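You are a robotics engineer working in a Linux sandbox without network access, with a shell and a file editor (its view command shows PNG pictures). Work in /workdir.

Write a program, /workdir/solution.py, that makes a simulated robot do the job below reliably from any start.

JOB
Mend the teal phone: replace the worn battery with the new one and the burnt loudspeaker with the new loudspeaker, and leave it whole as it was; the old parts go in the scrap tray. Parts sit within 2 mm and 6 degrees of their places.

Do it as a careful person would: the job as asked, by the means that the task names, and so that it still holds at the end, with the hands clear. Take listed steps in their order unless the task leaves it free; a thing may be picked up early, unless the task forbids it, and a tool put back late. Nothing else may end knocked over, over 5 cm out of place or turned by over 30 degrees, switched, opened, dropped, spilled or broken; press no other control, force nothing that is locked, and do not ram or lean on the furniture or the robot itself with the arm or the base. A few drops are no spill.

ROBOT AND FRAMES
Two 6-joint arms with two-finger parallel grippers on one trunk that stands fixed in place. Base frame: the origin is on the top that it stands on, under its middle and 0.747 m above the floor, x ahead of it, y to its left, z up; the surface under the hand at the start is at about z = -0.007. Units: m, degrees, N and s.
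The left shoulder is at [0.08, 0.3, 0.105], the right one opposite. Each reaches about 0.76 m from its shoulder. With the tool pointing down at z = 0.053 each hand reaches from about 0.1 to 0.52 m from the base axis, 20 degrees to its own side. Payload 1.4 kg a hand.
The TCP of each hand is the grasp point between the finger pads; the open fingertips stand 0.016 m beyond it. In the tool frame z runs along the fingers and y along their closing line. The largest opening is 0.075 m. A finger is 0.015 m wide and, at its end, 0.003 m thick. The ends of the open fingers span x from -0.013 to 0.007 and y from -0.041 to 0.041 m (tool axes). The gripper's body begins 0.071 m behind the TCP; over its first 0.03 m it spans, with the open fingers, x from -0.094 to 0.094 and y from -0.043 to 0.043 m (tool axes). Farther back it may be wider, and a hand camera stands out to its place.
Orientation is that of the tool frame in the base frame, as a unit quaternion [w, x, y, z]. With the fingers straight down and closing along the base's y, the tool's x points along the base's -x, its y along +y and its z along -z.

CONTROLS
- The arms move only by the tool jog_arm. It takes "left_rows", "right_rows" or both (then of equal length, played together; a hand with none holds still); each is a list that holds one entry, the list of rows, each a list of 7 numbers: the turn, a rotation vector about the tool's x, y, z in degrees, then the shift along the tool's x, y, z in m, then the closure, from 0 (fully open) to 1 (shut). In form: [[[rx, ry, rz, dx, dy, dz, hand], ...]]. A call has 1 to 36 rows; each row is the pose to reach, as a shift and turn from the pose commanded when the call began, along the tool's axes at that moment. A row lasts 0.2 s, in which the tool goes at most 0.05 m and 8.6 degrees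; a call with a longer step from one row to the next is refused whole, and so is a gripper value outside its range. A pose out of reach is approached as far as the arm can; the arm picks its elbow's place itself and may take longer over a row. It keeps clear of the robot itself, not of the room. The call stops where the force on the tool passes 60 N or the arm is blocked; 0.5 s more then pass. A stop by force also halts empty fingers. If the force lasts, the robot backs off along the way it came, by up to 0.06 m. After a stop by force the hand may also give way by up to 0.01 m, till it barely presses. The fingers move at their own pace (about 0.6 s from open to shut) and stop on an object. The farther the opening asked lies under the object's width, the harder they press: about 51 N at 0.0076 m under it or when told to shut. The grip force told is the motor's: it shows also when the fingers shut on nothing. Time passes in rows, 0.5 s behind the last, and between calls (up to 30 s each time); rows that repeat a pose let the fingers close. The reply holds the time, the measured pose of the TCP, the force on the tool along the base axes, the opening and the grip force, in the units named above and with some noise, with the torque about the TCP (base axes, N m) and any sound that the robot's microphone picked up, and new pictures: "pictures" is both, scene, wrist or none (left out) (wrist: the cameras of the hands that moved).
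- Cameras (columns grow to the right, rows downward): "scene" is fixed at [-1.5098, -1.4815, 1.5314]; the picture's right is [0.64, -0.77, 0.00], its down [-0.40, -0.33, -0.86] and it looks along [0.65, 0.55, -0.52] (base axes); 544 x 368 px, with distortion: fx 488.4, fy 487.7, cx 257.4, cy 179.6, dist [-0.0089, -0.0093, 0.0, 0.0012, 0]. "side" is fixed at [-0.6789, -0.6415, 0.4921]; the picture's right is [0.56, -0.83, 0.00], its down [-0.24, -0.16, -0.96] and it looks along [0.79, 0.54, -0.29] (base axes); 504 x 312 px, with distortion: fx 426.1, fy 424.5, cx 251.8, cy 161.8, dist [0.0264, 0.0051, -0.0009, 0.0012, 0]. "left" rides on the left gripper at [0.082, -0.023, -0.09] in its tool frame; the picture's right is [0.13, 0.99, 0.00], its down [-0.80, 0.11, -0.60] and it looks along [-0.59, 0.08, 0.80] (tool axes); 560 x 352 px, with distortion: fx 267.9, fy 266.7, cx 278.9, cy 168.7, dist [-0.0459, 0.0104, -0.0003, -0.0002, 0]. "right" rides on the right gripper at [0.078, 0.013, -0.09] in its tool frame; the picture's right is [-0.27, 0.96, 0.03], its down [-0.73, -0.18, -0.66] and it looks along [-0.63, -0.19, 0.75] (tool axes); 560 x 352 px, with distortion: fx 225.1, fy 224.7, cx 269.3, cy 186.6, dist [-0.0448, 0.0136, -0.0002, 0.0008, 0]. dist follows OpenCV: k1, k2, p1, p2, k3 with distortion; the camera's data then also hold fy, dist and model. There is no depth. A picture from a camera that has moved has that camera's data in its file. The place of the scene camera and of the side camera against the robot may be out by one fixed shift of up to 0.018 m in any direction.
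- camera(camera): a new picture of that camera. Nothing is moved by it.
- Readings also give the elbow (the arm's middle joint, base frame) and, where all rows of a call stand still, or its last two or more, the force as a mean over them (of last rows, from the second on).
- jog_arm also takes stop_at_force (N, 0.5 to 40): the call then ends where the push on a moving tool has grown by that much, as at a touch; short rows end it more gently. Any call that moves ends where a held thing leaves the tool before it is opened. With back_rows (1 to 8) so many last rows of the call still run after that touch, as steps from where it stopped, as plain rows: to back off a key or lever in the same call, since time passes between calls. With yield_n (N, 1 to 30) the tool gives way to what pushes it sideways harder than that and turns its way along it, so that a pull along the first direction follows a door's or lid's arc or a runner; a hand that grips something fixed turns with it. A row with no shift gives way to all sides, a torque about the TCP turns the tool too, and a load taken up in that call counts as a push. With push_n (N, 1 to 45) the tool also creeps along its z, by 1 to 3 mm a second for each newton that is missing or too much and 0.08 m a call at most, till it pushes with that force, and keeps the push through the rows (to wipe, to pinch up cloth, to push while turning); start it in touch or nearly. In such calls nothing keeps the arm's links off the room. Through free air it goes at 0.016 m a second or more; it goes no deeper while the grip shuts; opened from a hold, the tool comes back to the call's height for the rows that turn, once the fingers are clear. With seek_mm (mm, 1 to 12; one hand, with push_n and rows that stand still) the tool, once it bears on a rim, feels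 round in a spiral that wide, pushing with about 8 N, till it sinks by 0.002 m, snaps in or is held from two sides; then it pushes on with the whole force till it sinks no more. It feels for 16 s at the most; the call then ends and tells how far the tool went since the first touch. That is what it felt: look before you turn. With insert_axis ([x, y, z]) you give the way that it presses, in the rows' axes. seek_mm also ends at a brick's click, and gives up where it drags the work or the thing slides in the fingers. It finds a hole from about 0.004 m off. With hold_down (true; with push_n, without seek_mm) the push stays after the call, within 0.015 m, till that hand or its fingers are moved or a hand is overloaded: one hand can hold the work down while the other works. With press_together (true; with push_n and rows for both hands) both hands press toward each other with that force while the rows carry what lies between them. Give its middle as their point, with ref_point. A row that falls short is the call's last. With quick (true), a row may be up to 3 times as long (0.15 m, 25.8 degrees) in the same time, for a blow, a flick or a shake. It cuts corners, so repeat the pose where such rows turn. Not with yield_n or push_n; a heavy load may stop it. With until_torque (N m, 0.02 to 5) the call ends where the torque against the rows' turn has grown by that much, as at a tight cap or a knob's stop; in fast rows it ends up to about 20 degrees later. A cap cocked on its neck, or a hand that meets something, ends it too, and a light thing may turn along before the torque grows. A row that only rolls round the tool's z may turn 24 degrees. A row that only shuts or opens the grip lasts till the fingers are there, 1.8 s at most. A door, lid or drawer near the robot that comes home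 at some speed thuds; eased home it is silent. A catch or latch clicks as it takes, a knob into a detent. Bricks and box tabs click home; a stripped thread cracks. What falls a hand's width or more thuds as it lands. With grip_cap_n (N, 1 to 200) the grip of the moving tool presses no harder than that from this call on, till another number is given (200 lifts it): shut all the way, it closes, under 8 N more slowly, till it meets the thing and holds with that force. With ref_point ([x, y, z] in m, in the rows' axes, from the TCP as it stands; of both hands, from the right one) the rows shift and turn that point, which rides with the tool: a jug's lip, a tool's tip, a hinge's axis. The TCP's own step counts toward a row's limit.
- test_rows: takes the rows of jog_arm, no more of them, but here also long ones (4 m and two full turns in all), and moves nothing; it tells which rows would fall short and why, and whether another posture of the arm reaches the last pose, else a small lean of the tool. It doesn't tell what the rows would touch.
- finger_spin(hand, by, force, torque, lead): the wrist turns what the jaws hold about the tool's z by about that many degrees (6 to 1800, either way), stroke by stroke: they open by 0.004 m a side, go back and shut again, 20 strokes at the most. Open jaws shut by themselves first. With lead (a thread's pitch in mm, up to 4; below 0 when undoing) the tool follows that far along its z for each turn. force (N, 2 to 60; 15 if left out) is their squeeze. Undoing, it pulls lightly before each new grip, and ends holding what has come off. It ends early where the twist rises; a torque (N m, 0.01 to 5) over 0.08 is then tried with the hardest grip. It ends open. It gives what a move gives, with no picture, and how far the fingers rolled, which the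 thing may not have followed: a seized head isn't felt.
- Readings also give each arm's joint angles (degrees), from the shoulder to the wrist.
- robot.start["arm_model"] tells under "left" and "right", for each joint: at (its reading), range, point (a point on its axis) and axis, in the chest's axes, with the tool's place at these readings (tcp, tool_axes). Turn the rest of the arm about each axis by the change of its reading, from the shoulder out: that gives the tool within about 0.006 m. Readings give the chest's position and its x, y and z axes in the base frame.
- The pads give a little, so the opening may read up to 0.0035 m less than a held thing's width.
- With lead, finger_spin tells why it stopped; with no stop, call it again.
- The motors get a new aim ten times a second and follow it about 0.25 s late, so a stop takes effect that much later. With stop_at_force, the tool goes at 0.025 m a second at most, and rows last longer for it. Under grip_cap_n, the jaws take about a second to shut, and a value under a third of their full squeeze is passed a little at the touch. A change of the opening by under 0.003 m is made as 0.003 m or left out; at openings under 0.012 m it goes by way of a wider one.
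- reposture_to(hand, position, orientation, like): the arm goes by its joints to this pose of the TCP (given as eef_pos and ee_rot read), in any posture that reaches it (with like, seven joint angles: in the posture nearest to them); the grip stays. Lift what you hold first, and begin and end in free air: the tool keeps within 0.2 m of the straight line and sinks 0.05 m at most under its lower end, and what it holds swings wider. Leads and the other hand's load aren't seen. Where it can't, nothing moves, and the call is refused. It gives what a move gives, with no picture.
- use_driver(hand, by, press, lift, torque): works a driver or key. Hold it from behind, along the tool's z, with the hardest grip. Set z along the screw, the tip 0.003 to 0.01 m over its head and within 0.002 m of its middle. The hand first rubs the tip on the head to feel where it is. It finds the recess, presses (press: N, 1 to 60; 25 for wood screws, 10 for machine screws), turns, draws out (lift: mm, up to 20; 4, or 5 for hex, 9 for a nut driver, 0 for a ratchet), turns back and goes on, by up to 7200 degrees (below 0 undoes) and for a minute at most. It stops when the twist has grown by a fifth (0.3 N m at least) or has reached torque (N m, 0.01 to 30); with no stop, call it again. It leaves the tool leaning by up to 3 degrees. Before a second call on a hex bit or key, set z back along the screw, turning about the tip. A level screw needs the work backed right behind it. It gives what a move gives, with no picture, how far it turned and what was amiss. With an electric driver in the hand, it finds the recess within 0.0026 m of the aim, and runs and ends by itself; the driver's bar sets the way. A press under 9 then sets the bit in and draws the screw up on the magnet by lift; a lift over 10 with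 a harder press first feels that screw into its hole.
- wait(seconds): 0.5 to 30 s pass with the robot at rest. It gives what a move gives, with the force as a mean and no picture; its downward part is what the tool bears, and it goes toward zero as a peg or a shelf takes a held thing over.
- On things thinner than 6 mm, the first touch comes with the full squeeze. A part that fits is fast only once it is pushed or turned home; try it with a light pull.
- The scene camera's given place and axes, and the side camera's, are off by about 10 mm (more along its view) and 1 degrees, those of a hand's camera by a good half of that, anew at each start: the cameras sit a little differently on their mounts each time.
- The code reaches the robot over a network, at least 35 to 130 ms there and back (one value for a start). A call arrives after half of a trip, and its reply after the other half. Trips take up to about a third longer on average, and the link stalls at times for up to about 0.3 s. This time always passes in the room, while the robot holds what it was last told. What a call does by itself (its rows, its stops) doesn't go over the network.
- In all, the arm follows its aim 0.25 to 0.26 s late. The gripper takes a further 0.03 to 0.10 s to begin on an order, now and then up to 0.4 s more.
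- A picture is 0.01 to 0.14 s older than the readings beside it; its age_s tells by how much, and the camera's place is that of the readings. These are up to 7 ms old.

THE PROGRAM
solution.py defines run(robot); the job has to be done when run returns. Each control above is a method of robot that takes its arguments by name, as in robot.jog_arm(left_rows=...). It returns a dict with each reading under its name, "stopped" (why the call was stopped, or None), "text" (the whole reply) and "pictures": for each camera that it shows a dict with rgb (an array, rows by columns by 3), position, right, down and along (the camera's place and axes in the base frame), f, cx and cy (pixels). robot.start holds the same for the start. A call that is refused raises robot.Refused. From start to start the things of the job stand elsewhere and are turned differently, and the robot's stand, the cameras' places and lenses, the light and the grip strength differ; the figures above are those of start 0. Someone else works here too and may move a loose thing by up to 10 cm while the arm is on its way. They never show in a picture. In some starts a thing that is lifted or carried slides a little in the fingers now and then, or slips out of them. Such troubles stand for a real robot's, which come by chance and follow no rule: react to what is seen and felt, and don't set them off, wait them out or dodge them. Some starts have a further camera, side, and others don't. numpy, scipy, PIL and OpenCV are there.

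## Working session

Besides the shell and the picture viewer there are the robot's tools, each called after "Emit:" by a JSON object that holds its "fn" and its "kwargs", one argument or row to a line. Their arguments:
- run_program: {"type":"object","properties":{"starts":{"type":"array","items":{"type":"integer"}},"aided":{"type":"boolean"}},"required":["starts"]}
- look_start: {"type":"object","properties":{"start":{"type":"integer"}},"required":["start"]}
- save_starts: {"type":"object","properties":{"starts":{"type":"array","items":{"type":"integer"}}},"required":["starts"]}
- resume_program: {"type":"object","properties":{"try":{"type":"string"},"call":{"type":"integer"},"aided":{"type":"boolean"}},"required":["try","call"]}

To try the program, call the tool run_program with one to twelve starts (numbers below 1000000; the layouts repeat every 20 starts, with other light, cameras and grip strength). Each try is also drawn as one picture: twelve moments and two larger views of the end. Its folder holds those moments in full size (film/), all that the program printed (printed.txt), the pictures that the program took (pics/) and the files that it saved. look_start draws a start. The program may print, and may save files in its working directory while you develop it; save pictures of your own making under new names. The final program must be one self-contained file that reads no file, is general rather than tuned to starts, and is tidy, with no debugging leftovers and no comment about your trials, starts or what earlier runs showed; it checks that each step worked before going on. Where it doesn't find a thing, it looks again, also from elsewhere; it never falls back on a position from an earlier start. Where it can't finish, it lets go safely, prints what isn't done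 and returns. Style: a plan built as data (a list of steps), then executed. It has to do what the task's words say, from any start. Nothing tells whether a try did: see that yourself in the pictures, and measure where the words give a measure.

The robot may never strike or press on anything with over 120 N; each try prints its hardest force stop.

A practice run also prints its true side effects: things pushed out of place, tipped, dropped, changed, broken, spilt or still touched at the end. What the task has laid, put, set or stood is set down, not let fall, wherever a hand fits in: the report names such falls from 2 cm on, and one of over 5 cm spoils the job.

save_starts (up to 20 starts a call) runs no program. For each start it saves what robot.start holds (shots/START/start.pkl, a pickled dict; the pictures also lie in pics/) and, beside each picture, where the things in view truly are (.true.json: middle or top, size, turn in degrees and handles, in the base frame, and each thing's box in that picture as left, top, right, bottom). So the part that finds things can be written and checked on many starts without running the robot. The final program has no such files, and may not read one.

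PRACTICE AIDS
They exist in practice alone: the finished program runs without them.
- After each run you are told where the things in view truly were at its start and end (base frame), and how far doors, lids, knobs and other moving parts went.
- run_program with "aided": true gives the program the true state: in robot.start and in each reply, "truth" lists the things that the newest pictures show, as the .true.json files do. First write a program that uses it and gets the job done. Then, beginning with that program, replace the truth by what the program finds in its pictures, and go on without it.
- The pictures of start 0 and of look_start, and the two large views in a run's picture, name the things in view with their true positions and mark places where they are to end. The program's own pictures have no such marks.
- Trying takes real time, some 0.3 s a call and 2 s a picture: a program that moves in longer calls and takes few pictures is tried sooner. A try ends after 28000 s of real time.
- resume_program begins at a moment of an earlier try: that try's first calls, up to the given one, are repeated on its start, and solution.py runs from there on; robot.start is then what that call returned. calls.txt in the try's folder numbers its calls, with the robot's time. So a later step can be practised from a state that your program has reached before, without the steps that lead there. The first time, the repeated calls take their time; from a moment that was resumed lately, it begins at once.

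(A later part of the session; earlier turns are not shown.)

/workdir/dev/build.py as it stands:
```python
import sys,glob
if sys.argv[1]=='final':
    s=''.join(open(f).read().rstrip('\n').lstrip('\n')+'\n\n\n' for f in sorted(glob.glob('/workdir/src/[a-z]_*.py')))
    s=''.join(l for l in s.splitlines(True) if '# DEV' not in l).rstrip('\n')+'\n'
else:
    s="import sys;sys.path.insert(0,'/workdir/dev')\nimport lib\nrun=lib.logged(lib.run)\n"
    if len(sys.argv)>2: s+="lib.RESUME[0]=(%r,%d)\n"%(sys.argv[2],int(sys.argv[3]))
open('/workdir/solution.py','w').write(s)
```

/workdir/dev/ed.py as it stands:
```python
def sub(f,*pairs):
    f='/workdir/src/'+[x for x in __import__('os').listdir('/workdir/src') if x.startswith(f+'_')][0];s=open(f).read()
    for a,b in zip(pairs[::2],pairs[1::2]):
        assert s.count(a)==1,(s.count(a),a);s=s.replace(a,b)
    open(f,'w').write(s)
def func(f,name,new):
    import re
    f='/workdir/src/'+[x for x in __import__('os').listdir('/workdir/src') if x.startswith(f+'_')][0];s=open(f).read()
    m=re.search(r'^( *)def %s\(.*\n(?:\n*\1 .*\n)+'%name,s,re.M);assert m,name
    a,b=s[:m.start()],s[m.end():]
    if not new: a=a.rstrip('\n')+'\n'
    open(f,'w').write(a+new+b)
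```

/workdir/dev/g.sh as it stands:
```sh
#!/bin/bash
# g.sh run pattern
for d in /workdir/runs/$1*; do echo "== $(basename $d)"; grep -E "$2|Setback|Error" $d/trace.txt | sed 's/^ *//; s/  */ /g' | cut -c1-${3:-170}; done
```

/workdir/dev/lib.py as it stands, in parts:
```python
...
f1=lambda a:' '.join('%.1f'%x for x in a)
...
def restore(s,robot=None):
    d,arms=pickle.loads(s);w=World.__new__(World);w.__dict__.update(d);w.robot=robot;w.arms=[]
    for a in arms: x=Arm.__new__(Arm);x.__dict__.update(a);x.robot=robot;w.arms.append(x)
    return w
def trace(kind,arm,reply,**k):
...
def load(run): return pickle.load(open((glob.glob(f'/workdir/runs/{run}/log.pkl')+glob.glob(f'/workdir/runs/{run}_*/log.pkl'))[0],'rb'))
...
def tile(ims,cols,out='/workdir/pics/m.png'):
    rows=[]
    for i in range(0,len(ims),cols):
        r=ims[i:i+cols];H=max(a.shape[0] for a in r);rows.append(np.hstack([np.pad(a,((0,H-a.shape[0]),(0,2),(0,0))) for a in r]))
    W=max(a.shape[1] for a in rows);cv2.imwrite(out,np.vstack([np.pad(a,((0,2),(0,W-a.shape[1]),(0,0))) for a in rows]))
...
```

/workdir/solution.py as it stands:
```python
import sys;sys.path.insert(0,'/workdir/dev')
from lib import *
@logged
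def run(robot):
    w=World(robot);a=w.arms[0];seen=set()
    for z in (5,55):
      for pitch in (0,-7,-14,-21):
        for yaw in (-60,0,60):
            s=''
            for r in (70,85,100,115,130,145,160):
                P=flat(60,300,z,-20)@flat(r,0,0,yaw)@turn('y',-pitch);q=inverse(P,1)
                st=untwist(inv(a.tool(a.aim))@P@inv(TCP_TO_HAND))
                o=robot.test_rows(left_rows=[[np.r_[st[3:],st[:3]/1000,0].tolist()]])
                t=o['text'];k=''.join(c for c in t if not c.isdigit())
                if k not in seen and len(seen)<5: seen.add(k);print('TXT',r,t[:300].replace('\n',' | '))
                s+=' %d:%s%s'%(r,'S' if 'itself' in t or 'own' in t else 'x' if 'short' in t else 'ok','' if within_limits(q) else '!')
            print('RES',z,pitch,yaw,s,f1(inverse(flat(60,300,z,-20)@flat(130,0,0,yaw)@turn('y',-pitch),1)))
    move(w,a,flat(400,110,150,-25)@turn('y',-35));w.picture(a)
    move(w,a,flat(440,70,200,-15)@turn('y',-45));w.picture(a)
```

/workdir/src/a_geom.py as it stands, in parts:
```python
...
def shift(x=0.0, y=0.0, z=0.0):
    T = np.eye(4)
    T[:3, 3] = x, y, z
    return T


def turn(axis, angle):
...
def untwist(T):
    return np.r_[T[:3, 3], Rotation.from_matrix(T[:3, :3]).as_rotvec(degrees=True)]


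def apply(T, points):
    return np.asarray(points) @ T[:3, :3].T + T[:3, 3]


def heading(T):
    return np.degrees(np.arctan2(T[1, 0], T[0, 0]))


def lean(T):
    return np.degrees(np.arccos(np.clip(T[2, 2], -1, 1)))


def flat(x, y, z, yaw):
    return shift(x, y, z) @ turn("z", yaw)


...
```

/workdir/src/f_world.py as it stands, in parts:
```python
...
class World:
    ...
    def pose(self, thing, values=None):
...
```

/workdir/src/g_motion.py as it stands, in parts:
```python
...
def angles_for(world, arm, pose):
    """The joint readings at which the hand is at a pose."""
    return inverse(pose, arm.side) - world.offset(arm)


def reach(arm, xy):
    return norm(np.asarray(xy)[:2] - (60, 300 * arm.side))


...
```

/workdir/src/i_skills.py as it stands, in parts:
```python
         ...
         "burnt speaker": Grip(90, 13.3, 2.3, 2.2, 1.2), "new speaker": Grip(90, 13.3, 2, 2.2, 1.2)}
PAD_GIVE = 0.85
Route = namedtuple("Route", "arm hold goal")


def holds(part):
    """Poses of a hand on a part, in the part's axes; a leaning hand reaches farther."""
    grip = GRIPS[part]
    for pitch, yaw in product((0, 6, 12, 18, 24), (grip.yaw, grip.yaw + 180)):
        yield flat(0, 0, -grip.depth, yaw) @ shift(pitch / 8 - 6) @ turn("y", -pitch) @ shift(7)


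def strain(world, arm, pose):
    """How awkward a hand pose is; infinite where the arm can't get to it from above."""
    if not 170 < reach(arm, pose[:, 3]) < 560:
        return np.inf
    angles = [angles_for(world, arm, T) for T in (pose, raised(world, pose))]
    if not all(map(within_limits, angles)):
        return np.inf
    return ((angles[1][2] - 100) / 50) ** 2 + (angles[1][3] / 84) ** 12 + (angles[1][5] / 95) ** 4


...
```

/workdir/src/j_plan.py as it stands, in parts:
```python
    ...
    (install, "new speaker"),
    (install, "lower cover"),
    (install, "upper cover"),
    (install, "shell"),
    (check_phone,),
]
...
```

View /workdir/pics/m.png

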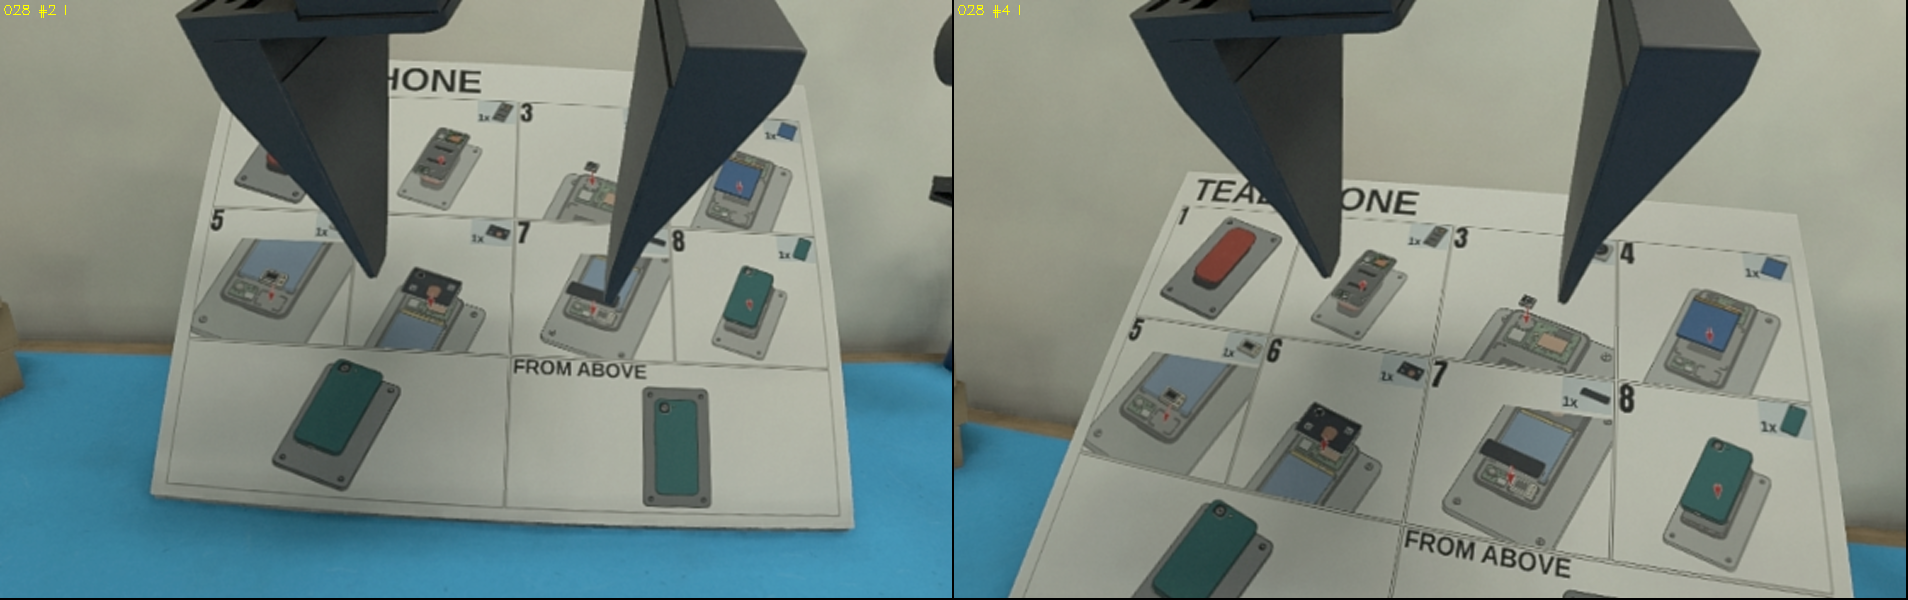

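```bash
cd /workdir/dev && cat > /tmp/e.py <<'E'
import sys;sys.path.insert(0,'/workdir/dev')
from ed import *
sub('j','''    (install, "lower cover"),
    (install, "upper cover"),
''','''    (install, "upper cover"),
    (install, "lower cover"),
''')
func('i','holds','''def holds(part):
    """Poses of a hand on a part, in the part's axes; a leaning hand reaches farther out or nearer in."""
    grip = GRIPS[part]
    for pitch, yaw in product(range(-24, 25, 6), (grip.yaw, grip.yaw + 180)):
        corner = 7 * abs(np.sin(np.radians(pitch)))
        yield flat(0, 0, corner - grip.depth, yaw) @ shift(1 + pitch / 9) @ turn("y", -pitch)
''')
sub('i',"    if not 170 < reach(arm, pose[:, 3]) < 560:\n","    if reach(arm, pose[:, 3]) > 560 or min(reach(arm, point) for point in apply(pose, GRIPPER_BACK)) < 85:\n",
"PAD_GIVE = 0.85\n","PAD_GIVE = 0.85\nGRIPPER_BACK = [(-94, y, 100) for y in (-43, 0, 43)]\n",
"product(range(-24, 25, 6),","product(sorted(range(-24, 25, 6), key=abs),")
E
python3 /tmp/e.py; python3 build.py dev; cat > r.sh <<'E'
#!/bin/bash
# short report
for d in /workdir/runs/$1*; do echo "== $(basename $d) $(grep STEP $d/trace.txt | tail -1 | sed 's/.*call/call/')"; grep -E "^Setback|Error|Not done|mended|PRESSED|PUSH -.*snap|RESTS|STEP (se|sc|in)" $d/trace.txt | awk '/^STEP/{s=$0;sub(/ cpu.*/,"",s);next} /RESTS/{printf "%.1f ",$8;next} /PUSH/{printf "[%d] ",-$2;next} /Not done/{if(!n++)print;next} /^Setback/{print "\n  " s ": " $0;next} {print}' | cut -c1-200; done
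E
chmod +x r.sh
```

```text
(no output)
```

Emit:
{"fn": "run_program", "kwargs": {
  "starts": [3,8,2,5,6,7,9,11]
}}

```text
start 3: the program ran to its end; ended at 457 s after 280 calls; force stops 0; side effects: none; picture: runs/029_start3/film.png
truly, at the start (base frame, m): phone frame middle [0.269, 0.062, 0.025], turned -98.0 degrees; battery middle [0.188, 0.252, 0.007], turned -91.0 degrees; loudspeaker middle [0.209, 0.196, 0.007], turned -67.0 degrees; back shell middle [0.269, 0.062, 0.028], turned -98.0 degrees; scrap top [0.258, -0.229, -0.004], turned -95.0 degrees; scrap tray middle [0.258, -0.229, 0.005], turned -95.0 degrees; air duster can middle [0.536, -0.464, 0.077], turned -148.0 degrees; parts rest middle [0.194, 0.229, -0.002], turned -65.0 degrees; leaflet middle [0.527, 0.066, 0.118], turned -103.0 degrees; shell carton middle [0.598, 0.526, 0.083], turned -109.0 degrees; shell carton middle [0.603, 0.53, 0.047], turned -104.0 degrees; shell carton middle [0.607, 0.533, 0.01], turned -111.0 degrees; wire spool middle [0.469, -0.713, 0.008], turned 82.0 degrees
truly, at the end (base frame, m): phone frame middle [0.269, 0.062, 0.025], turned -98.0 degrees; camera module middle [0.323, 0.071, 0.027], turned -98.0 degrees; battery middle [0.188, 0.252, 0.007], turned -91.0 degrees; loudspeaker middle [0.209, 0.196, 0.007], turned -67.0 degrees; large board cover middle [0.262, 0.484, -0.005], turned -45.0 degrees; back shell middle [0.31, 0.365, -0.004], turned -90.0 degrees; burnt loudspeaker middle [0.262, -0.265, -0.002], turned 180.0 degrees; scrap top [0.258, -0.229, -0.004], turned -95.0 degrees; parts rest middle [0.194, 0.229, -0.002], turned -65.0 degrees; scrap tray middle [0.258, -0.229, 0.005], turned -95.0 degrees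; air duster can middle [0.536, -0.464, 0.077], turned -148.0 degrees; wire spool middle [0.469, -0.713, 0.008], turned 82.0 degrees; shell carton middle [0.598, 0.526, 0.083], turned -109.0 degrees; shell carton middle [0.603, 0.53, 0.047], turned -104.0 degrees

start 8: the program ran to its end; ended at 687 s after 437 calls; force stops 0; side effects: none; picture: runs/029_start8/film.png
truly, at the start (base frame, m): phone frame middle [0.264, 0.128, 0.026], turned -79.0 degrees; battery middle [0.206, 0.385, 0.007], turned -49.0 degrees; loudspeaker middle [0.259, 0.343, 0.007], turned -50.0 degrees; back shell middle [0.264, 0.128, 0.03], turned -79.0 degrees; scrap top [0.342, -0.162, -0.004], turned -79.0 degrees; scrap tray middle [0.342, -0.162, 0.005], turned -79.0 degrees; parts rest middle [0.23, 0.369, -0.002], turned -45.0 degrees; air duster can middle [0.641, -0.308, 0.085], turned -104.0 degrees; leaflet middle [0.507, 0.058, 0.126], turned -86.0 degrees; shell carton middle [0.442, 0.653, 0.08], turned -45.0 degrees; shell carton middle [0.441, 0.659, 0.045], turned -40.0 degrees; shell carton middle [0.439, 0.665, 0.01], turned -47.0 degrees
truly, at the end (base frame, m): phone frame middle [0.264, 0.128, 0.026], turned -79.0 degrees; battery middle [0.257, 0.126, 0.029], turned -79.0 degrees; loudspeaker middle [0.213, 0.105, 0.029], turned -79.0 degrees; back shell middle [0.264, 0.128, 0.03], turned -78.0 degrees; worn battery middle [0.34, -0.134, -0.002], turned -61.0 degrees; burnt loudspeaker middle [0.356, -0.197, -0.002], turned -150.0 degrees; scrap top [0.342, -0.162, -0.004], turned -79.0 degrees; parts rest middle [0.23, 0.369, -0.002], turned -45.0 degrees; scrap tray middle [0.342, -0.162, 0.005], turned -79.0 degrees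; shell carton middle [0.442, 0.653, 0.08], turned -45.0 degrees; shell carton middle [0.441, 0.659, 0.045], turned -40.0 degrees; shell carton middle [0.439, 0.665, 0.01], turned -47.0 degrees

start 2: the program ran to its end; ended at 737 s after 452 calls; force stops 0; side effects: none; picture: runs/029_start2/film.png
truly, at the start (base frame, m): phone frame middle [0.337, 0.072, 0.025], turned -77.0 degrees; battery middle [0.295, 0.229, 0.007], turned -76.0 degrees; loudspeaker middle [0.298, 0.168, 0.007], turned -78.0 degrees; back shell middle [0.337, 0.072, 0.029], turned -77.0 degrees; scrap top [0.414, -0.232, -0.005], turned -60.0 degrees; leaflet middle [0.515, 0.185, 0.131], turned -78.0 degrees; scrap tray middle [0.414, -0.232, 0.003], turned -60.0 degrees; parts rest middle [0.296, 0.204, -0.002], turned -77.0 degrees; air duster can middle [0.725, -0.353, 0.088], turned -66.0 degrees; shell carton middle [0.47, 0.598, 0.073], turned -104.0 degrees; shell carton middle [0.474, 0.601, 0.04], turned -99.0 degrees; shell carton middle [0.478, 0.605, 0.008], turned -106.0 degrees
truly, at the end (base frame, m): phone frame middle [0.337, 0.072, 0.025], turned -77.0 degrees; battery middle [0.33, 0.071, 0.028], turned -78.0 degrees; back shell middle [0.337, 0.072, 0.029], turned -77.0 degrees; worn battery middle [0.399, -0.208, -0.002], turned -90.0 degrees; burnt loudspeaker middle [0.437, -0.264, -0.002], turned -90.0 degrees; scrap top [0.414, -0.232, -0.005], turned -60.0 degrees; parts rest middle [0.296, 0.204, -0.002], turned -77.0 degrees; scrap tray middle [0.414, -0.232, 0.003], turned -60.0 degrees; shell carton middle [0.47, 0.598, 0.073], turned -104.0 degrees; shell carton middle [0.474, 0.601, 0.04], turned -99.0 degrees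; shell carton middle [0.478, 0.605, 0.008], turned -106.0 degrees; leaflet middle [0.515, 0.185, 0.131], turned -78.0 degrees

start 5: the program ran to its end; ended at 720 s after 459 calls; force stops 0; side effects: none; picture: runs/029_start5/film.png
truly, at the start (base frame, m): phone frame middle [0.345, 0.073, 0.025], turned -91.0 degrees; battery middle [0.342, 0.241, 0.005], turned -137.0 degrees; loudspeaker middle [0.303, 0.191, 0.005], turned -124.0 degrees; back shell middle [0.345, 0.073, 0.028], turned -91.0 degrees; scrap top [0.36, -0.248, -0.005], turned -94.0 degrees; scrap tray middle [0.36, -0.248, 0.003], turned -94.0 degrees; parts rest middle [0.325, 0.22, -0.003], turned -124.0 degrees; air duster can middle [0.613, -0.421, 0.078], turned -75.0 degrees; leaflet middle [0.598, 0.115, 0.116], turned -88.0 degrees; shell carton middle [0.605, 0.575, 0.082], turned -133.0 degrees; shell carton middle [0.611, 0.576, 0.045], turned -128.0 degrees; shell carton middle [0.616, 0.578, 0.009], turned -135.0 degrees
truly, at the end (base frame, m): phone frame middle [0.345, 0.073, 0.025], turned -91.0 degrees; battery middle [0.338, 0.073, 0.028], turned -91.0 degrees; loudspeaker middle [0.291, 0.061, 0.028], turned -90.0 degrees; back shell middle [0.345, 0.073, 0.028], turned -91.0 degrees; worn battery middle [0.359, -0.223, -0.003], turned -60.0 degrees; burnt loudspeaker middle [0.357, -0.283, -0.003], turned -180.0 degrees; scrap top [0.36, -0.248, -0.005], turned -94.0 degrees; scrap tray middle [0.36, -0.248, 0.003], turned -94.0 degrees; parts rest middle [0.325, 0.22, -0.003], turned -124.0 degrees; air duster can middle [0.613, -0.421, 0.078], turned -75.0 degrees

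start 6: the program ran to its end; ended at 1112 s after 661 calls; force stops 0; side effects: none; picture: runs/029_start6/film.png
truly, at the start (base frame, m): phone frame middle [0.266, -0.076, 0.028], turned -98.0 degrees; battery middle [0.343, 0.081, 0.009], turned 80.0 degrees; loudspeaker middle [0.329, 0.016, 0.009], turned 70.0 degrees; back shell middle [0.266, -0.076, 0.031], turned -98.0 degrees; scrap top [0.231, -0.387, -0.001], turned -87.0 degrees; shell carton middle [0.587, 0.381, 0.083], turned -119.0 degrees; shell carton middle [0.592, 0.384, 0.048], turned -114.0 degrees; scrap tray middle [0.231, -0.387, 0.007], turned -87.0 degrees; shell carton middle [0.597, 0.387, 0.013], turned -121.0 degrees; parts rest middle [0.34, 0.053, 0.001], turned -103.0 degrees; leaflet middle [0.516, 0.006, 0.134], turned -98.0 degrees; air duster can middle [0.511, -0.671, 0.087], turned -138.0 degrees
truly, at the end (base frame, m): phone frame middle [0.266, -0.076, 0.028], turned -98.0 degrees; battery middle [0.26, -0.075, 0.031], turned -98.0 degrees; large board cover middle [0.308, -0.081, 0.031], turned -98.0 degrees; narrow bottom cover middle [0.215, -0.069, 0.031], turned -98.0 degrees; back shell middle [0.266, -0.076, 0.031], turned -97.0 degrees; worn battery middle [0.232, -0.408, 0.001], turned -119.0 degrees; burnt loudspeaker middle [0.232, -0.345, 0.001], turned -149.0 degrees; scrap top [0.231, -0.387, -0.001], turned -87.0 degrees; scrap tray middle [0.231, -0.387, 0.007], turned -87.0 degrees; shell carton middle [0.587, 0.381, 0.083], turned -119.0 degrees; air duster can middle [0.511, -0.671, 0.087], turned -138.0 degrees; shell carton middle [0.592, 0.384, 0.048], turned -114.0 degrees; parts rest middle [0.339, 0.051, 0.001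], turned -103.0 degrees; shell carton middle [0.597, 0.387, 0.013], turned -121.0 degrees

start 7: the program ran to its end; ended at 584 s after 356 calls; force stops 0; side effects: none; picture: runs/029_start7/film.png
truly, at the start (base frame, m): phone frame middle [0.354, 0.109, 0.032], turned -81.0 degrees; battery middle [0.269, 0.351, 0.014], turned 121.0 degrees; loudspeaker middle [0.279, 0.289, 0.014], turned 79.0 degrees; back shell middle [0.354, 0.109, 0.035], turned -81.0 degrees; scrap top [0.411, -0.192, 0.004], turned -85.0 degrees; scrap tray middle [0.411, -0.192, 0.012], turned -85.0 degrees; parts rest middle [0.271, 0.322, 0.006], turned -75.0 degrees; leaflet middle [0.62, 0.208, 0.142], turned -83.0 degrees; shell carton middle [0.523, 0.623, 0.09], turned -93.0 degrees; air duster can middle [0.755, -0.331, 0.084], turned -87.0 degrees; shell carton middle [0.526, 0.628, 0.054], turned -88.0 degrees; shell carton middle [0.529, 0.633, 0.018], turned -95.0 degrees
truly, at the end (base frame, m): phone frame middle [0.354, 0.109, 0.032], turned -81.0 degrees; camera module middle [0.402, 0.133, 0.034], turned -81.0 degrees; battery middle [0.269, 0.351, 0.014], turned 121.0 degrees; loudspeaker middle [0.279, 0.289, 0.014], turned 79.0 degrees; large board cover middle [0.176, 0.148, 0.002], turned -137.0 degrees; narrow bottom cover middle [0.189, 0.574, 0.002], turned -47.0 degrees; back shell middle [0.278, 0.504, 0.004], turned -45.0 degrees; worn battery middle [0.233, -0.144, 0.002], turned -3.0 degrees; burnt loudspeaker middle [0.306, 0.089, 0.034], turned -81.0 degrees; scrap top [0.411, -0.192, 0.004], turned -85.0 degrees; parts rest middle [0.271, 0.322, 0.006], turned -75.0 degrees; scrap tray middle [0.411, -0.192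, 0.012], turned -85.0 degrees; shell carton middle [0.523, 0.623, 0.09], turned -93.0 degrees; shell carton middle [0.526, 0.628, 0.054], turned -88.0 degrees; shell carton middle [0.529, 0.633, 0.018], turned -95.0 degrees

start 9: the program ran to its end; ended at 866 s after 515 calls; force stops 0; side effects: none; picture: runs/029_start9/film.png
truly, at the start (base frame, m): phone frame middle [0.267, -0.133, 0.024], turned -104.0 degrees; battery middle [0.277, 0.048, 0.005], turned -140.0 degrees; loudspeaker middle [0.227, 0.014, 0.005], turned -143.0 degrees; back shell middle [0.267, -0.133, 0.027], turned -104.0 degrees; scrap top [0.204, -0.437, -0.006], turned -111.0 degrees; scrap tray middle [0.204, -0.437, 0.003], turned -111.0 degrees; shell carton middle [0.627, 0.238, 0.073], turned -155.0 degrees; shell carton middle [0.633, 0.238, 0.04], turned -150.0 degrees; shell carton middle [0.638, 0.237, 0.007], turned -157.0 degrees; leaflet middle [0.503, -0.095, 0.113], turned -112.0 degrees; parts rest middle [0.257, 0.035, -0.003], turned -138.0 degrees
truly, at the end (base frame, m): phone frame middle [0.267, -0.133, 0.024], turned -104.0 degrees; battery middle [0.26, -0.132, 0.026], turned -104.0 degrees; back shell middle [0.267, -0.133, 0.027], turned -104.0 degrees; worn battery middle [0.196, -0.453, -0.003], turned -122.0 degrees; burnt loudspeaker middle [0.216, -0.395, -0.003], turned 149.0 degrees; scrap top [0.204, -0.437, -0.006], turned -111.0 degrees; scrap tray middle [0.204, -0.437, 0.003], turned -111.0 degrees; parts rest middle [0.258, 0.035, -0.003], turned -138.0 degrees; air duster can middle [0.425, -0.76, 0.079], turned -66.0 degrees

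start 11: the program ran to its end; ended at 803 s after 492 calls; force stops 0; side effects: none; picture: runs/029_start11/film.png
truly, at the start (base frame, m): phone frame middle [0.316, 0.067, 0.024], turned -99.0 degrees; battery middle [0.338, 0.347, 0.005], turned -129.0 degrees; loudspeaker middle [0.323, 0.287, 0.005], turned 77.0 degrees; back shell middle [0.316, 0.067, 0.027], turned -99.0 degrees; scrap top [0.295, -0.242, -0.005], turned -92.0 degrees; parts rest middle [0.329, 0.322, -0.003], turned -104.0 degrees; scrap tray middle [0.295, -0.242, 0.004], turned -92.0 degrees; leaflet middle [0.546, 0.137, 0.125], turned -98.0 degrees; air duster can middle [0.549, -0.435, 0.075], turned -118.0 degrees; shell carton middle [0.629, 0.463, 0.081], turned -96.0 degrees; shell carton middle [0.632, 0.467, 0.045], turned -91.0 degrees; shell carton middle [0.636, 0.472, 0.009], turned -98.0 degrees; wire spool middle [0.506, -0.71, 0.006], turned -99.0 degrees
truly, at the end (base frame, m): phone frame middle [0.316, 0.067, 0.024], turned -99.0 degrees; battery middle [0.31, 0.068, 0.026], turned -99.0 degrees; loudspeaker middle [0.263, 0.063, 0.026], turned -99.0 degrees; back shell middle [0.316, 0.067, 0.027], turned -99.0 degrees; worn battery middle [0.298, -0.211, -0.003], turned -59.0 degrees; burnt loudspeaker middle [0.297, -0.279, -0.003], turned -179.0 degrees; scrap top [0.295, -0.242, -0.005], turned -92.0 degrees; parts rest middle [0.329, 0.322, -0.003], turned -104.0 degrees; scrap tray middle [0.295, -0.242, 0.004], turned -92.0 degrees; air duster can middle [0.549, -0.435, 0.075], turned -118.0 degrees
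```

```bash
cd /workdir; dev/r.sh 029
```

```text
== 029_start11 call 487 cpu 43
0.2 [40]       PRESSED new battery snap  -0.52  -0.20   1.01   0.05   0.04  -0.21
0.4 [8] [4] 0.5 [8] 1.0 0.4 [12] The phone is mended.
== 029_start2 call 447 cpu 42
0.3 [8] 0.3 [12] 0.4 [8] 1.1 0.1 [8] 0.7 [36] The phone is mended.
== 029_start3 call 275 cpu 50

  STEP install ['new battery'] call 226: Setback: the new battery is out of reach

  STEP install ['new battery'] call 226: Setback: the new battery is out of reach

  STEP install ['new battery'] call 235: Setback: the new battery is out of reach

  STEP install ['new battery'] call 243: Setback: the new battery is out of reach

  STEP install ['new battery'] call 251: Setback: the new battery is out of reach

  STEP install ['new battery'] call 259: Setback: the new battery is out of reach

  STEP install ['new battery'] call 267: Setback: the new battery is out of reach
Not done: install new battery
== 029_start5 call 454 cpu 47
0.0 [28] 
  STEP install ['new speaker'] call 264: Setback: lost sight of the new speaker
[4] 0.2 [12] 0.5 [12] 0.6 [16] The phone is mended.
== 029_start6 call 656 cpu 66

  STEP install ['new battery'] call 209: Setback: the new battery slipped out of the fingers
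0.2 [16] 
  STEP install ['new speaker'] call 400: Setback: the new speaker isn't where it was
[1] [4] 0.5 [8] [4] 0.4 [12] The phone is mended.
== 029_start7 call 344 cpu 29

  STEP scrap ['worn battery'] call 159: Setback: the worn battery isn't in the scrap tray

  STEP scrap ['worn battery'] call 218: Setback: the worn battery isn't in the scrap tray

  STEP scrap ['worn battery'] call 239: Setback: the worn battery isn't in the scrap tray

  STEP scrap ['worn battery'] call 260: Setback: the worn battery isn't in the scrap tray

  STEP scrap ['worn battery'] call 281: Setback: the worn battery isn't in the scrap tray

  STEP scrap ['worn battery'] call 300: Setback: the worn battery isn't in the scrap tray

  STEP scrap ['worn battery'] call 323: Setback: the worn battery isn't in the scrap tray
Not done: scrap worn battery
== 029_start8 call 432 cpu 45
0.2 [8] [4] 0.1 [24] 0.5 [20] 0.2 [36] The phone is mended.
== 029_start9 call 510 cpu 45

  STEP scrap ['burnt speaker'] call 221: Setback: the right arm was stopped on its way
0.1 [12] 0.5 [8] 0.7 [16] 0.8 0.9 [16] 0.5 [40]       PRESSED shell snap  -0.15   0.06   0.62   0.06  -0.01   0.05
The phone is mended.
```

```bash
cd /workdir && sed -n "/STEP scrap \['worn battery'\] call 218/,/call 239/p" runs/029_start7/trace.txt | grep -E "TRAY|play|reset" | sed 's/  */ /g; s/| dq.*| gap/gap/' | cut -c1-150 | tail -12; grep TRAY runs/029_start7/trace.txt | head -6; echo; grep -B12 -m1 "^Setback" runs/029_start9/trace.txt | sed 's/  */ /g' | cut -c1-250; cd dev; python3 - <<'E'
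from lib import *
e=[e for e in load('029_start3') if e['kind']=='step' and e['call']==226][0];w=restore(e['world']);a=w.arms[0]
print(untwist(w.pose('new battery')))
for h in holds('new battery'):
    P=w.pose('new battery')@h
    if abs(heading(P))<90: print(f1([lean(h),min(reach(a,p) for p in apply(P,GRIPPER_BACK))]),f1(angles_for(w,a,P)),strain(w,a,P))
E
```

```text
 #228 play r n17 t378 p 403.2 -170.2 76.8 gap 47.3 
 TRAY 419.8 -176.7 98.5 182.0 19.29004669189453
 #230 play r n9 t380 p 378.7 -205.8 103.5 gap 47.3 
 TRAY 406.0 -178.0 172.0 116.0 90.0
 #232 play r n9 t383 p 400.6 -170.6 76.7 gap 47.3 
 TRAY 417.2 -176.3 100.1 182.2 19.653823852539062
 #234 play r n7 t385 p 415.2 -217.2 77.5 gap 47.3 
 TRAY 413.5 -176.1 117.1 165.2 7.125016689300537
 #236 play r n7 t387 p 404.2 -170.2 76.0 gap 47.3 
 TRAY 419.6 -175.4 97.4 182.5 19.98310661315918
 #238 play r n9 t390 p 377.5 -203.6 105.9 gap 47.3 
 TRAY 412.4 -177.4 122.5 167.7 7.125016689300537
      TRAY 425.3 -185.4 146.5 170.9 6.842772960662842
      TRAY 417.7 -180.9 125.7 169.5 5.19442892074585
      TRAY 419.7 -172.0 92.4 181.3 19.79887580871582
      TRAY 410.7 -178.1 119.9 169.4 4.763641834259033
      TRAY 419.0 -175.6 96.0 182.5 19.983104705810547
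      TRAY 407.6 -178.0 117.4 171.3 1.5911402702331543

 #216 play r n10 t370 p 200.6 -448.2 5.8 | dq -0.1 0.4 0.3 0.1 0.0 -0.2 | F 0.1 0.6 -0.9 | gap 48.6 {'the left forearm leant on something, up to 21 N': ''}
 #217 play r n9 t373 p 199.9 -447.4 -2.1 | dq 0.0 -0.3 -0.8 2.1 0.2 0.0 | F 2.0 -0.5 5.7 | gap 48.6 {'the left forearm leant on something, up to 21 N': ''}
 LAID 3.47 -1.56 -0.93 -0.51 -0.74 0.26
 #218 play r n3 t374 p 199.8 -447.0 -1.9 | dq 0.1 0.3 0.1 0.1 0.1 0.1 | F 0.2 -0.5 1.8 | gap 48.6 {'the left forearm leant on something, up to 20 N': ''}
 #219 play r n3 t375 p 199.4 -447.2 -1.9 | dq 0.0 0.3 0.1 0.1 0.1 0.1 | F 0.6 -0.8 -0.1 | gap 55.6 {'the left forearm leant on something, up to 18 N': ''}
 #220 play r n11 t378 p 202.1 -449.0 50.0 | dq 0.2 0.2 0.0 -0.3 -0.1 0.1 | F 0.9 -0.4 0.8 | gap 55.6 {'the left forearm leant on something, up to 19 N': ''}
 #221 picture right
 fit worn battery -0.78 -0.17 -1.35 -0.48 -1.72 -0.29 -0.50 score 0.85 share 1.00
STATE {'lower cover': '165.7 150.1 -1.6 0.8 1.2 -45.1', 'new battery': '275.8 53.4 8.6 0.2 0.3 -48.6', 'shell': '332.6 221.4 0.0 0.8 0.7 0.4', 'worn battery': '208.5 -451.7 1.6 -0.7 -0.8 -30.5', 'new speaker': '223.3 17.5 6.0 0.2 0.1 -51.5', 'phone':
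STEP scrap ['burnt speaker'] call 221 cpu 26
 #222 play r n17 t381 p 188.7 -348.8 51.2 | dq -66.6 -19.3 16.4 2.9 -0.4 5.2 | F 1.9 -0.8 0.5 | gap 27.6 {'right hand out of reach, approached as far as the arm can': "row 7 (row 7: the arm would meet the robot's body; short by 0.026 m and 7.0 degree
 #223 reset r n0 t0 p 189.6 -349.6 51.2 | dq -0.2 0.3 0.1 -0.2 0.1 0.0 | F 0.5 0.5 -0.4 | gap 27.6 
Setback: the right arm was stopped on its way
[187.03 254.79   9.17   0.02   0.86  -0.94]
0.0 36.2 14.2 -15.8 142.1 54.1 88.4 11.2 inf
6.0 46.7 12.9 -9.0 138.4 56.9 87.1 9.9 inf
6.0 26.8 15.7 -23.0 145.6 52.0 90.0 12.7 inf
12.0 58.0 11.9 -2.4 134.6 59.9 86.0 8.7 inf
12.0 18.5 17.7 -30.4 149.0 50.3 91.9 14.5 inf
18.0 70.1 11.1 4.1 131.0 63.1 85.1 7.6 inf
18.0 11.5 20.3 -38.0 152.3 49.1 94.4 16.5 inf
24.0 82.9 10.4 10.3 127.4 66.5 84.4 6.6 inf
24.0 5.7 23.7 -45.8 155.5 48.5 97.6 19.0 inf
```

```bash
cd /workdir && for d in runs/02[79]*; do grep -E "^ +#[0-9]+ play.*\{" $d/trace.txt | grep -v "{'heard': '\(pop\|snap\)'}" | sed -E "s/^ +#([0-9]+).*\{/\1 /" | awk -v d=$(basename $d) '{c=$1;$1="";gsub(/[0-9.]+/,"N");k=substr($0,1,130);if(!(k in n))f[k]=c;n[k]++;l[k]=c} END{for(k in n)print d,n[k],f[k]"-"l[k],k}'; done; grep -m3 -B2 leant runs/029_start9/trace.txt | sed 's/  */ /g'| cut -c1-200
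```

```text
029_start6 1 228-228  'stopped': 'stopped in row N (right hand): the held thing left the tool; the commanded pose is now the measured one', 'stopped in
029_start9 1 222-222  'right hand out of reach, approached as far as the arm can': "row N (row N: the arm would meet the robot's body; short by N m and
029_start9 2 147-203  'the left forearm leant on something, up to N N': '', 'heard': 'pop'}
029_start9 1 505-505  'the left forearm leant on something, up to N N': '', 'heard': 'snap'}
029_start9 98 7-515  'the left forearm leant on something, up to N N': ''}
 #6 picture left
 fit fingers -0.04 -0.00 0.02 -0.01 0.05 -0.00 0.00 score 0.87 share 1.00
 #7 play l n16 t14 p 172.3 399.4 138.7 | dq 3.8 -1.3 1.1 3.4 0.1 -0.5 | F 1.6 -5.8 -0.9 | gap 24.8 {'the left forearm leant on something, up to 26 N': ''}
 #8 picture left
 fit fingers -0.17 0.06 -0.03 0.15 0.00 0.13 0.00 score 0.70 share 1.00
 #9 play r n8 t16 p 230.7 -300.2 136.0 | dq -0.4 -0.6 0.4 -0.5 -0.3 -0.3 | F -0.6 0.7 -0.3 | gap 74.9 {'the left forearm leant on something, up to 22 N': ''}
 #10 picture right
 fit fingers 1.39 -1.37 13.69 -0.34 -0.32 -0.59 0.00 score 0.83 share 1.00
 #11 play r n14 t20 p 130.8 -145.9 134.4 | dq 0.1 0.7 0.0 0.2 -0.1 0.1 | F 0.4 -0.2 -1.0 | gap 50.0 {'the left forearm leant on something, up to 22 N': ''}
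```

View /workdir/runs/029_start9/film.png

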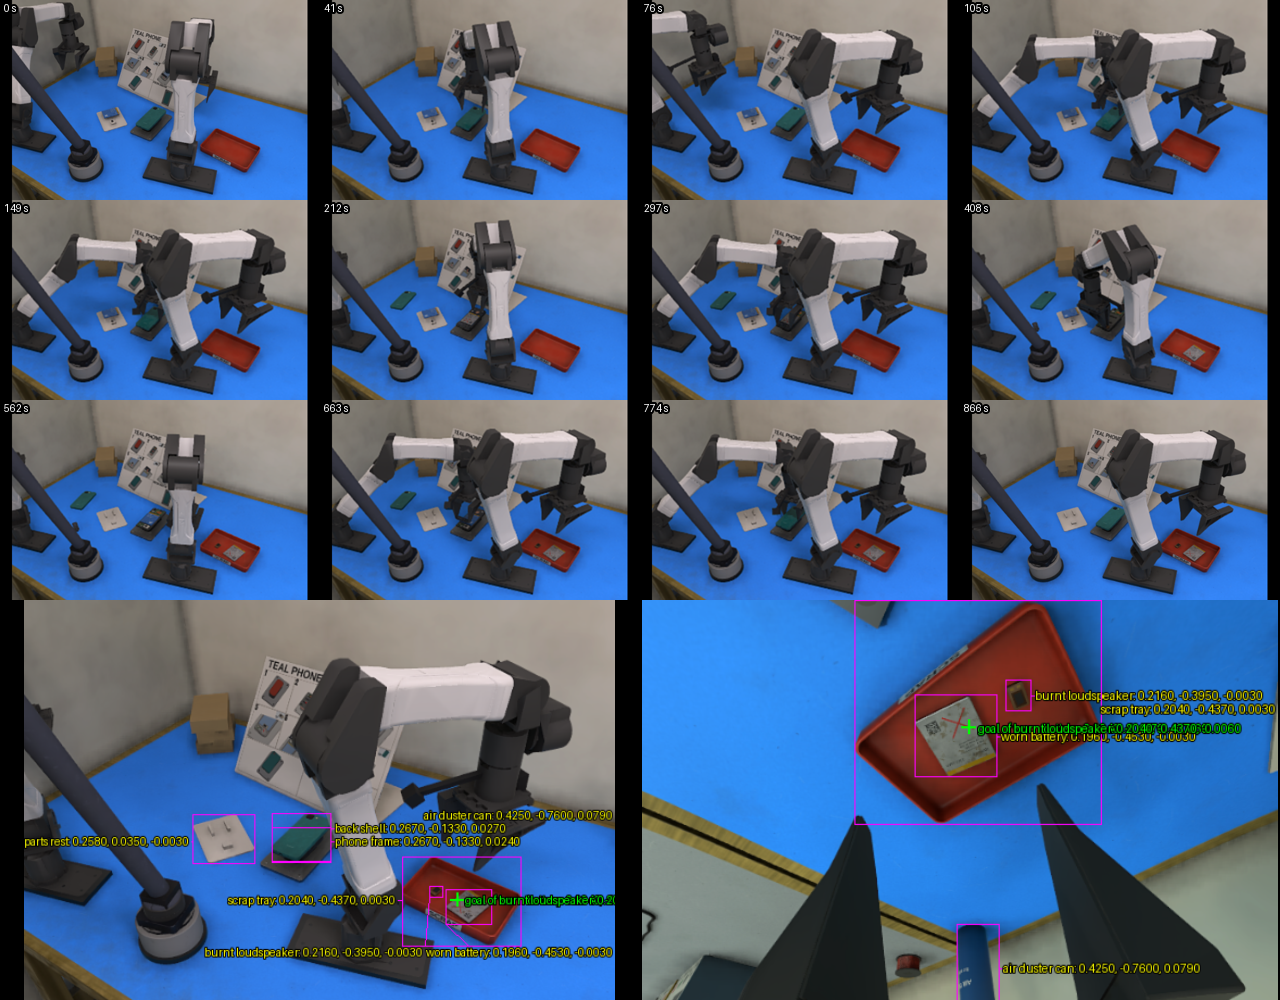

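```bash
cd /workdir && dev/g.sh 029 "FELT \['new sp" | grep -v Setback | tr '\n' ' ' | sed "s/FELT \['new speaker'\]//g; s/==/\n/g" | cut -c1-150; cd dev; python3 - <<'E'
from lib import *
ims=[]
for s in (9,2):
    ims.append(cv2.resize(cv2.imread(glob.glob(f'/workdir/shots/{s}/pics/*scene.png')[0]),None,fx=1.4,fy=1.4))
for run,step in(('029_start9',('install','new speaker')),('029_start5',('install','new speaker'))):
    L=load(run);c=[e['call'] for e in L if e.get('step')==step][0]
    e=[e for e in L if e['kind']=='picture' and e['call']>c and restore(e['world']).held][0]
    ims.append(cv2.resize(e['o']['pictures'][e['arm']]['rgb'][::-1,::-1,::-1][130:,100:460],None,fx=2.1,fy=2.1,interpolation=cv2.INTER_CUBIC))
tile(ims,2)
E
```

```text
 029_start11  1.69 -0.44 -0.17 -0.20 -0.93 -0.04 0.9787812976965128 
 029_start2  -1.09 1.10 -1.11 -0.34 0.56 0.02 1.0041407864468666 
 029_start3 
 029_start5  0.53 2.05 -0.38 -0.32 -0.03 0.37 1.0272369500971448  -0.37 -0.85 -0.36 0.08 -0.12 -0.23 1.0270626942239842 
 029_start6  3.40 -1.38 -0.85 0.64 -0.57 0.03 0.9802198587861559 
 029_start7 
 029_start8  -0.26 -0.67 -1.19 -0.61 0.24 -0.09 1.0271738997347502 
 029_start9  1.47 1.69 -0.10 0.56 -0.42 0.13 0.9913425700684432 Traceback (most recent call last):
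  File "<stdin>", line 6, in <module>
ValueError: operands could not be broadcast together with shapes (6,) (2,) 
```

View /workdir/pics/m.png

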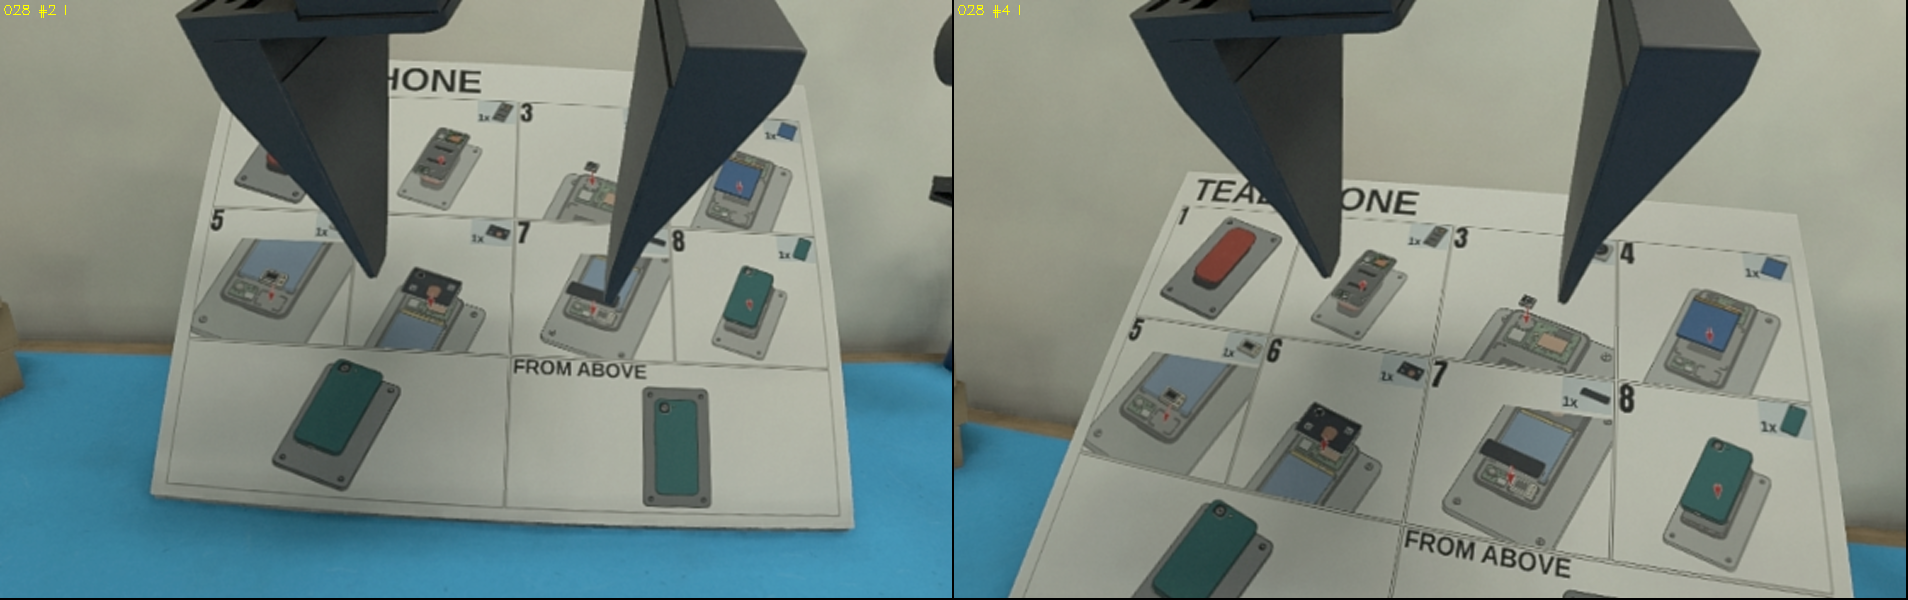

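```bash
cd /workdir/dev; python3 - <<'E'
from lib import *
ims=[]
for s in (9,2):
    ims.append(cv2.resize(cv2.imread(glob.glob(f'/workdir/shots/{s}/pics/*scene.png')[0]),None,fx=1.4,fy=1.4))
for run,step in(('029_start9',('install','new speaker')),('029_start5',('install','new speaker'))):
    L=load(run);c=[e['call'] for e in L if e['kind']=='step' and e['step']==step][0]
    e=[e for e in L if e['kind']=='picture' and e['call']>c and restore(e['world']).held][0]
    ims.append(cv2.resize(e['o']['pictures'][e['arm']]['rgb'][::-1,::-1,::-1][130:,100:460],None,fx=2.1,fy=2.1,interpolation=cv2.INTER_CUBIC))
    if '9_start9' in run: P=[e for e in L if e['kind']=='picture' and e['call'] in(2,8)]
ims+=[cv2.resize(e['o']['pictures'][e['arm']]['rgb'][::-1,::-1,::-1],None,fx=1.35,fy=1.35) for e in P]
tile(ims,2)
E
```

```text
(no output)
```

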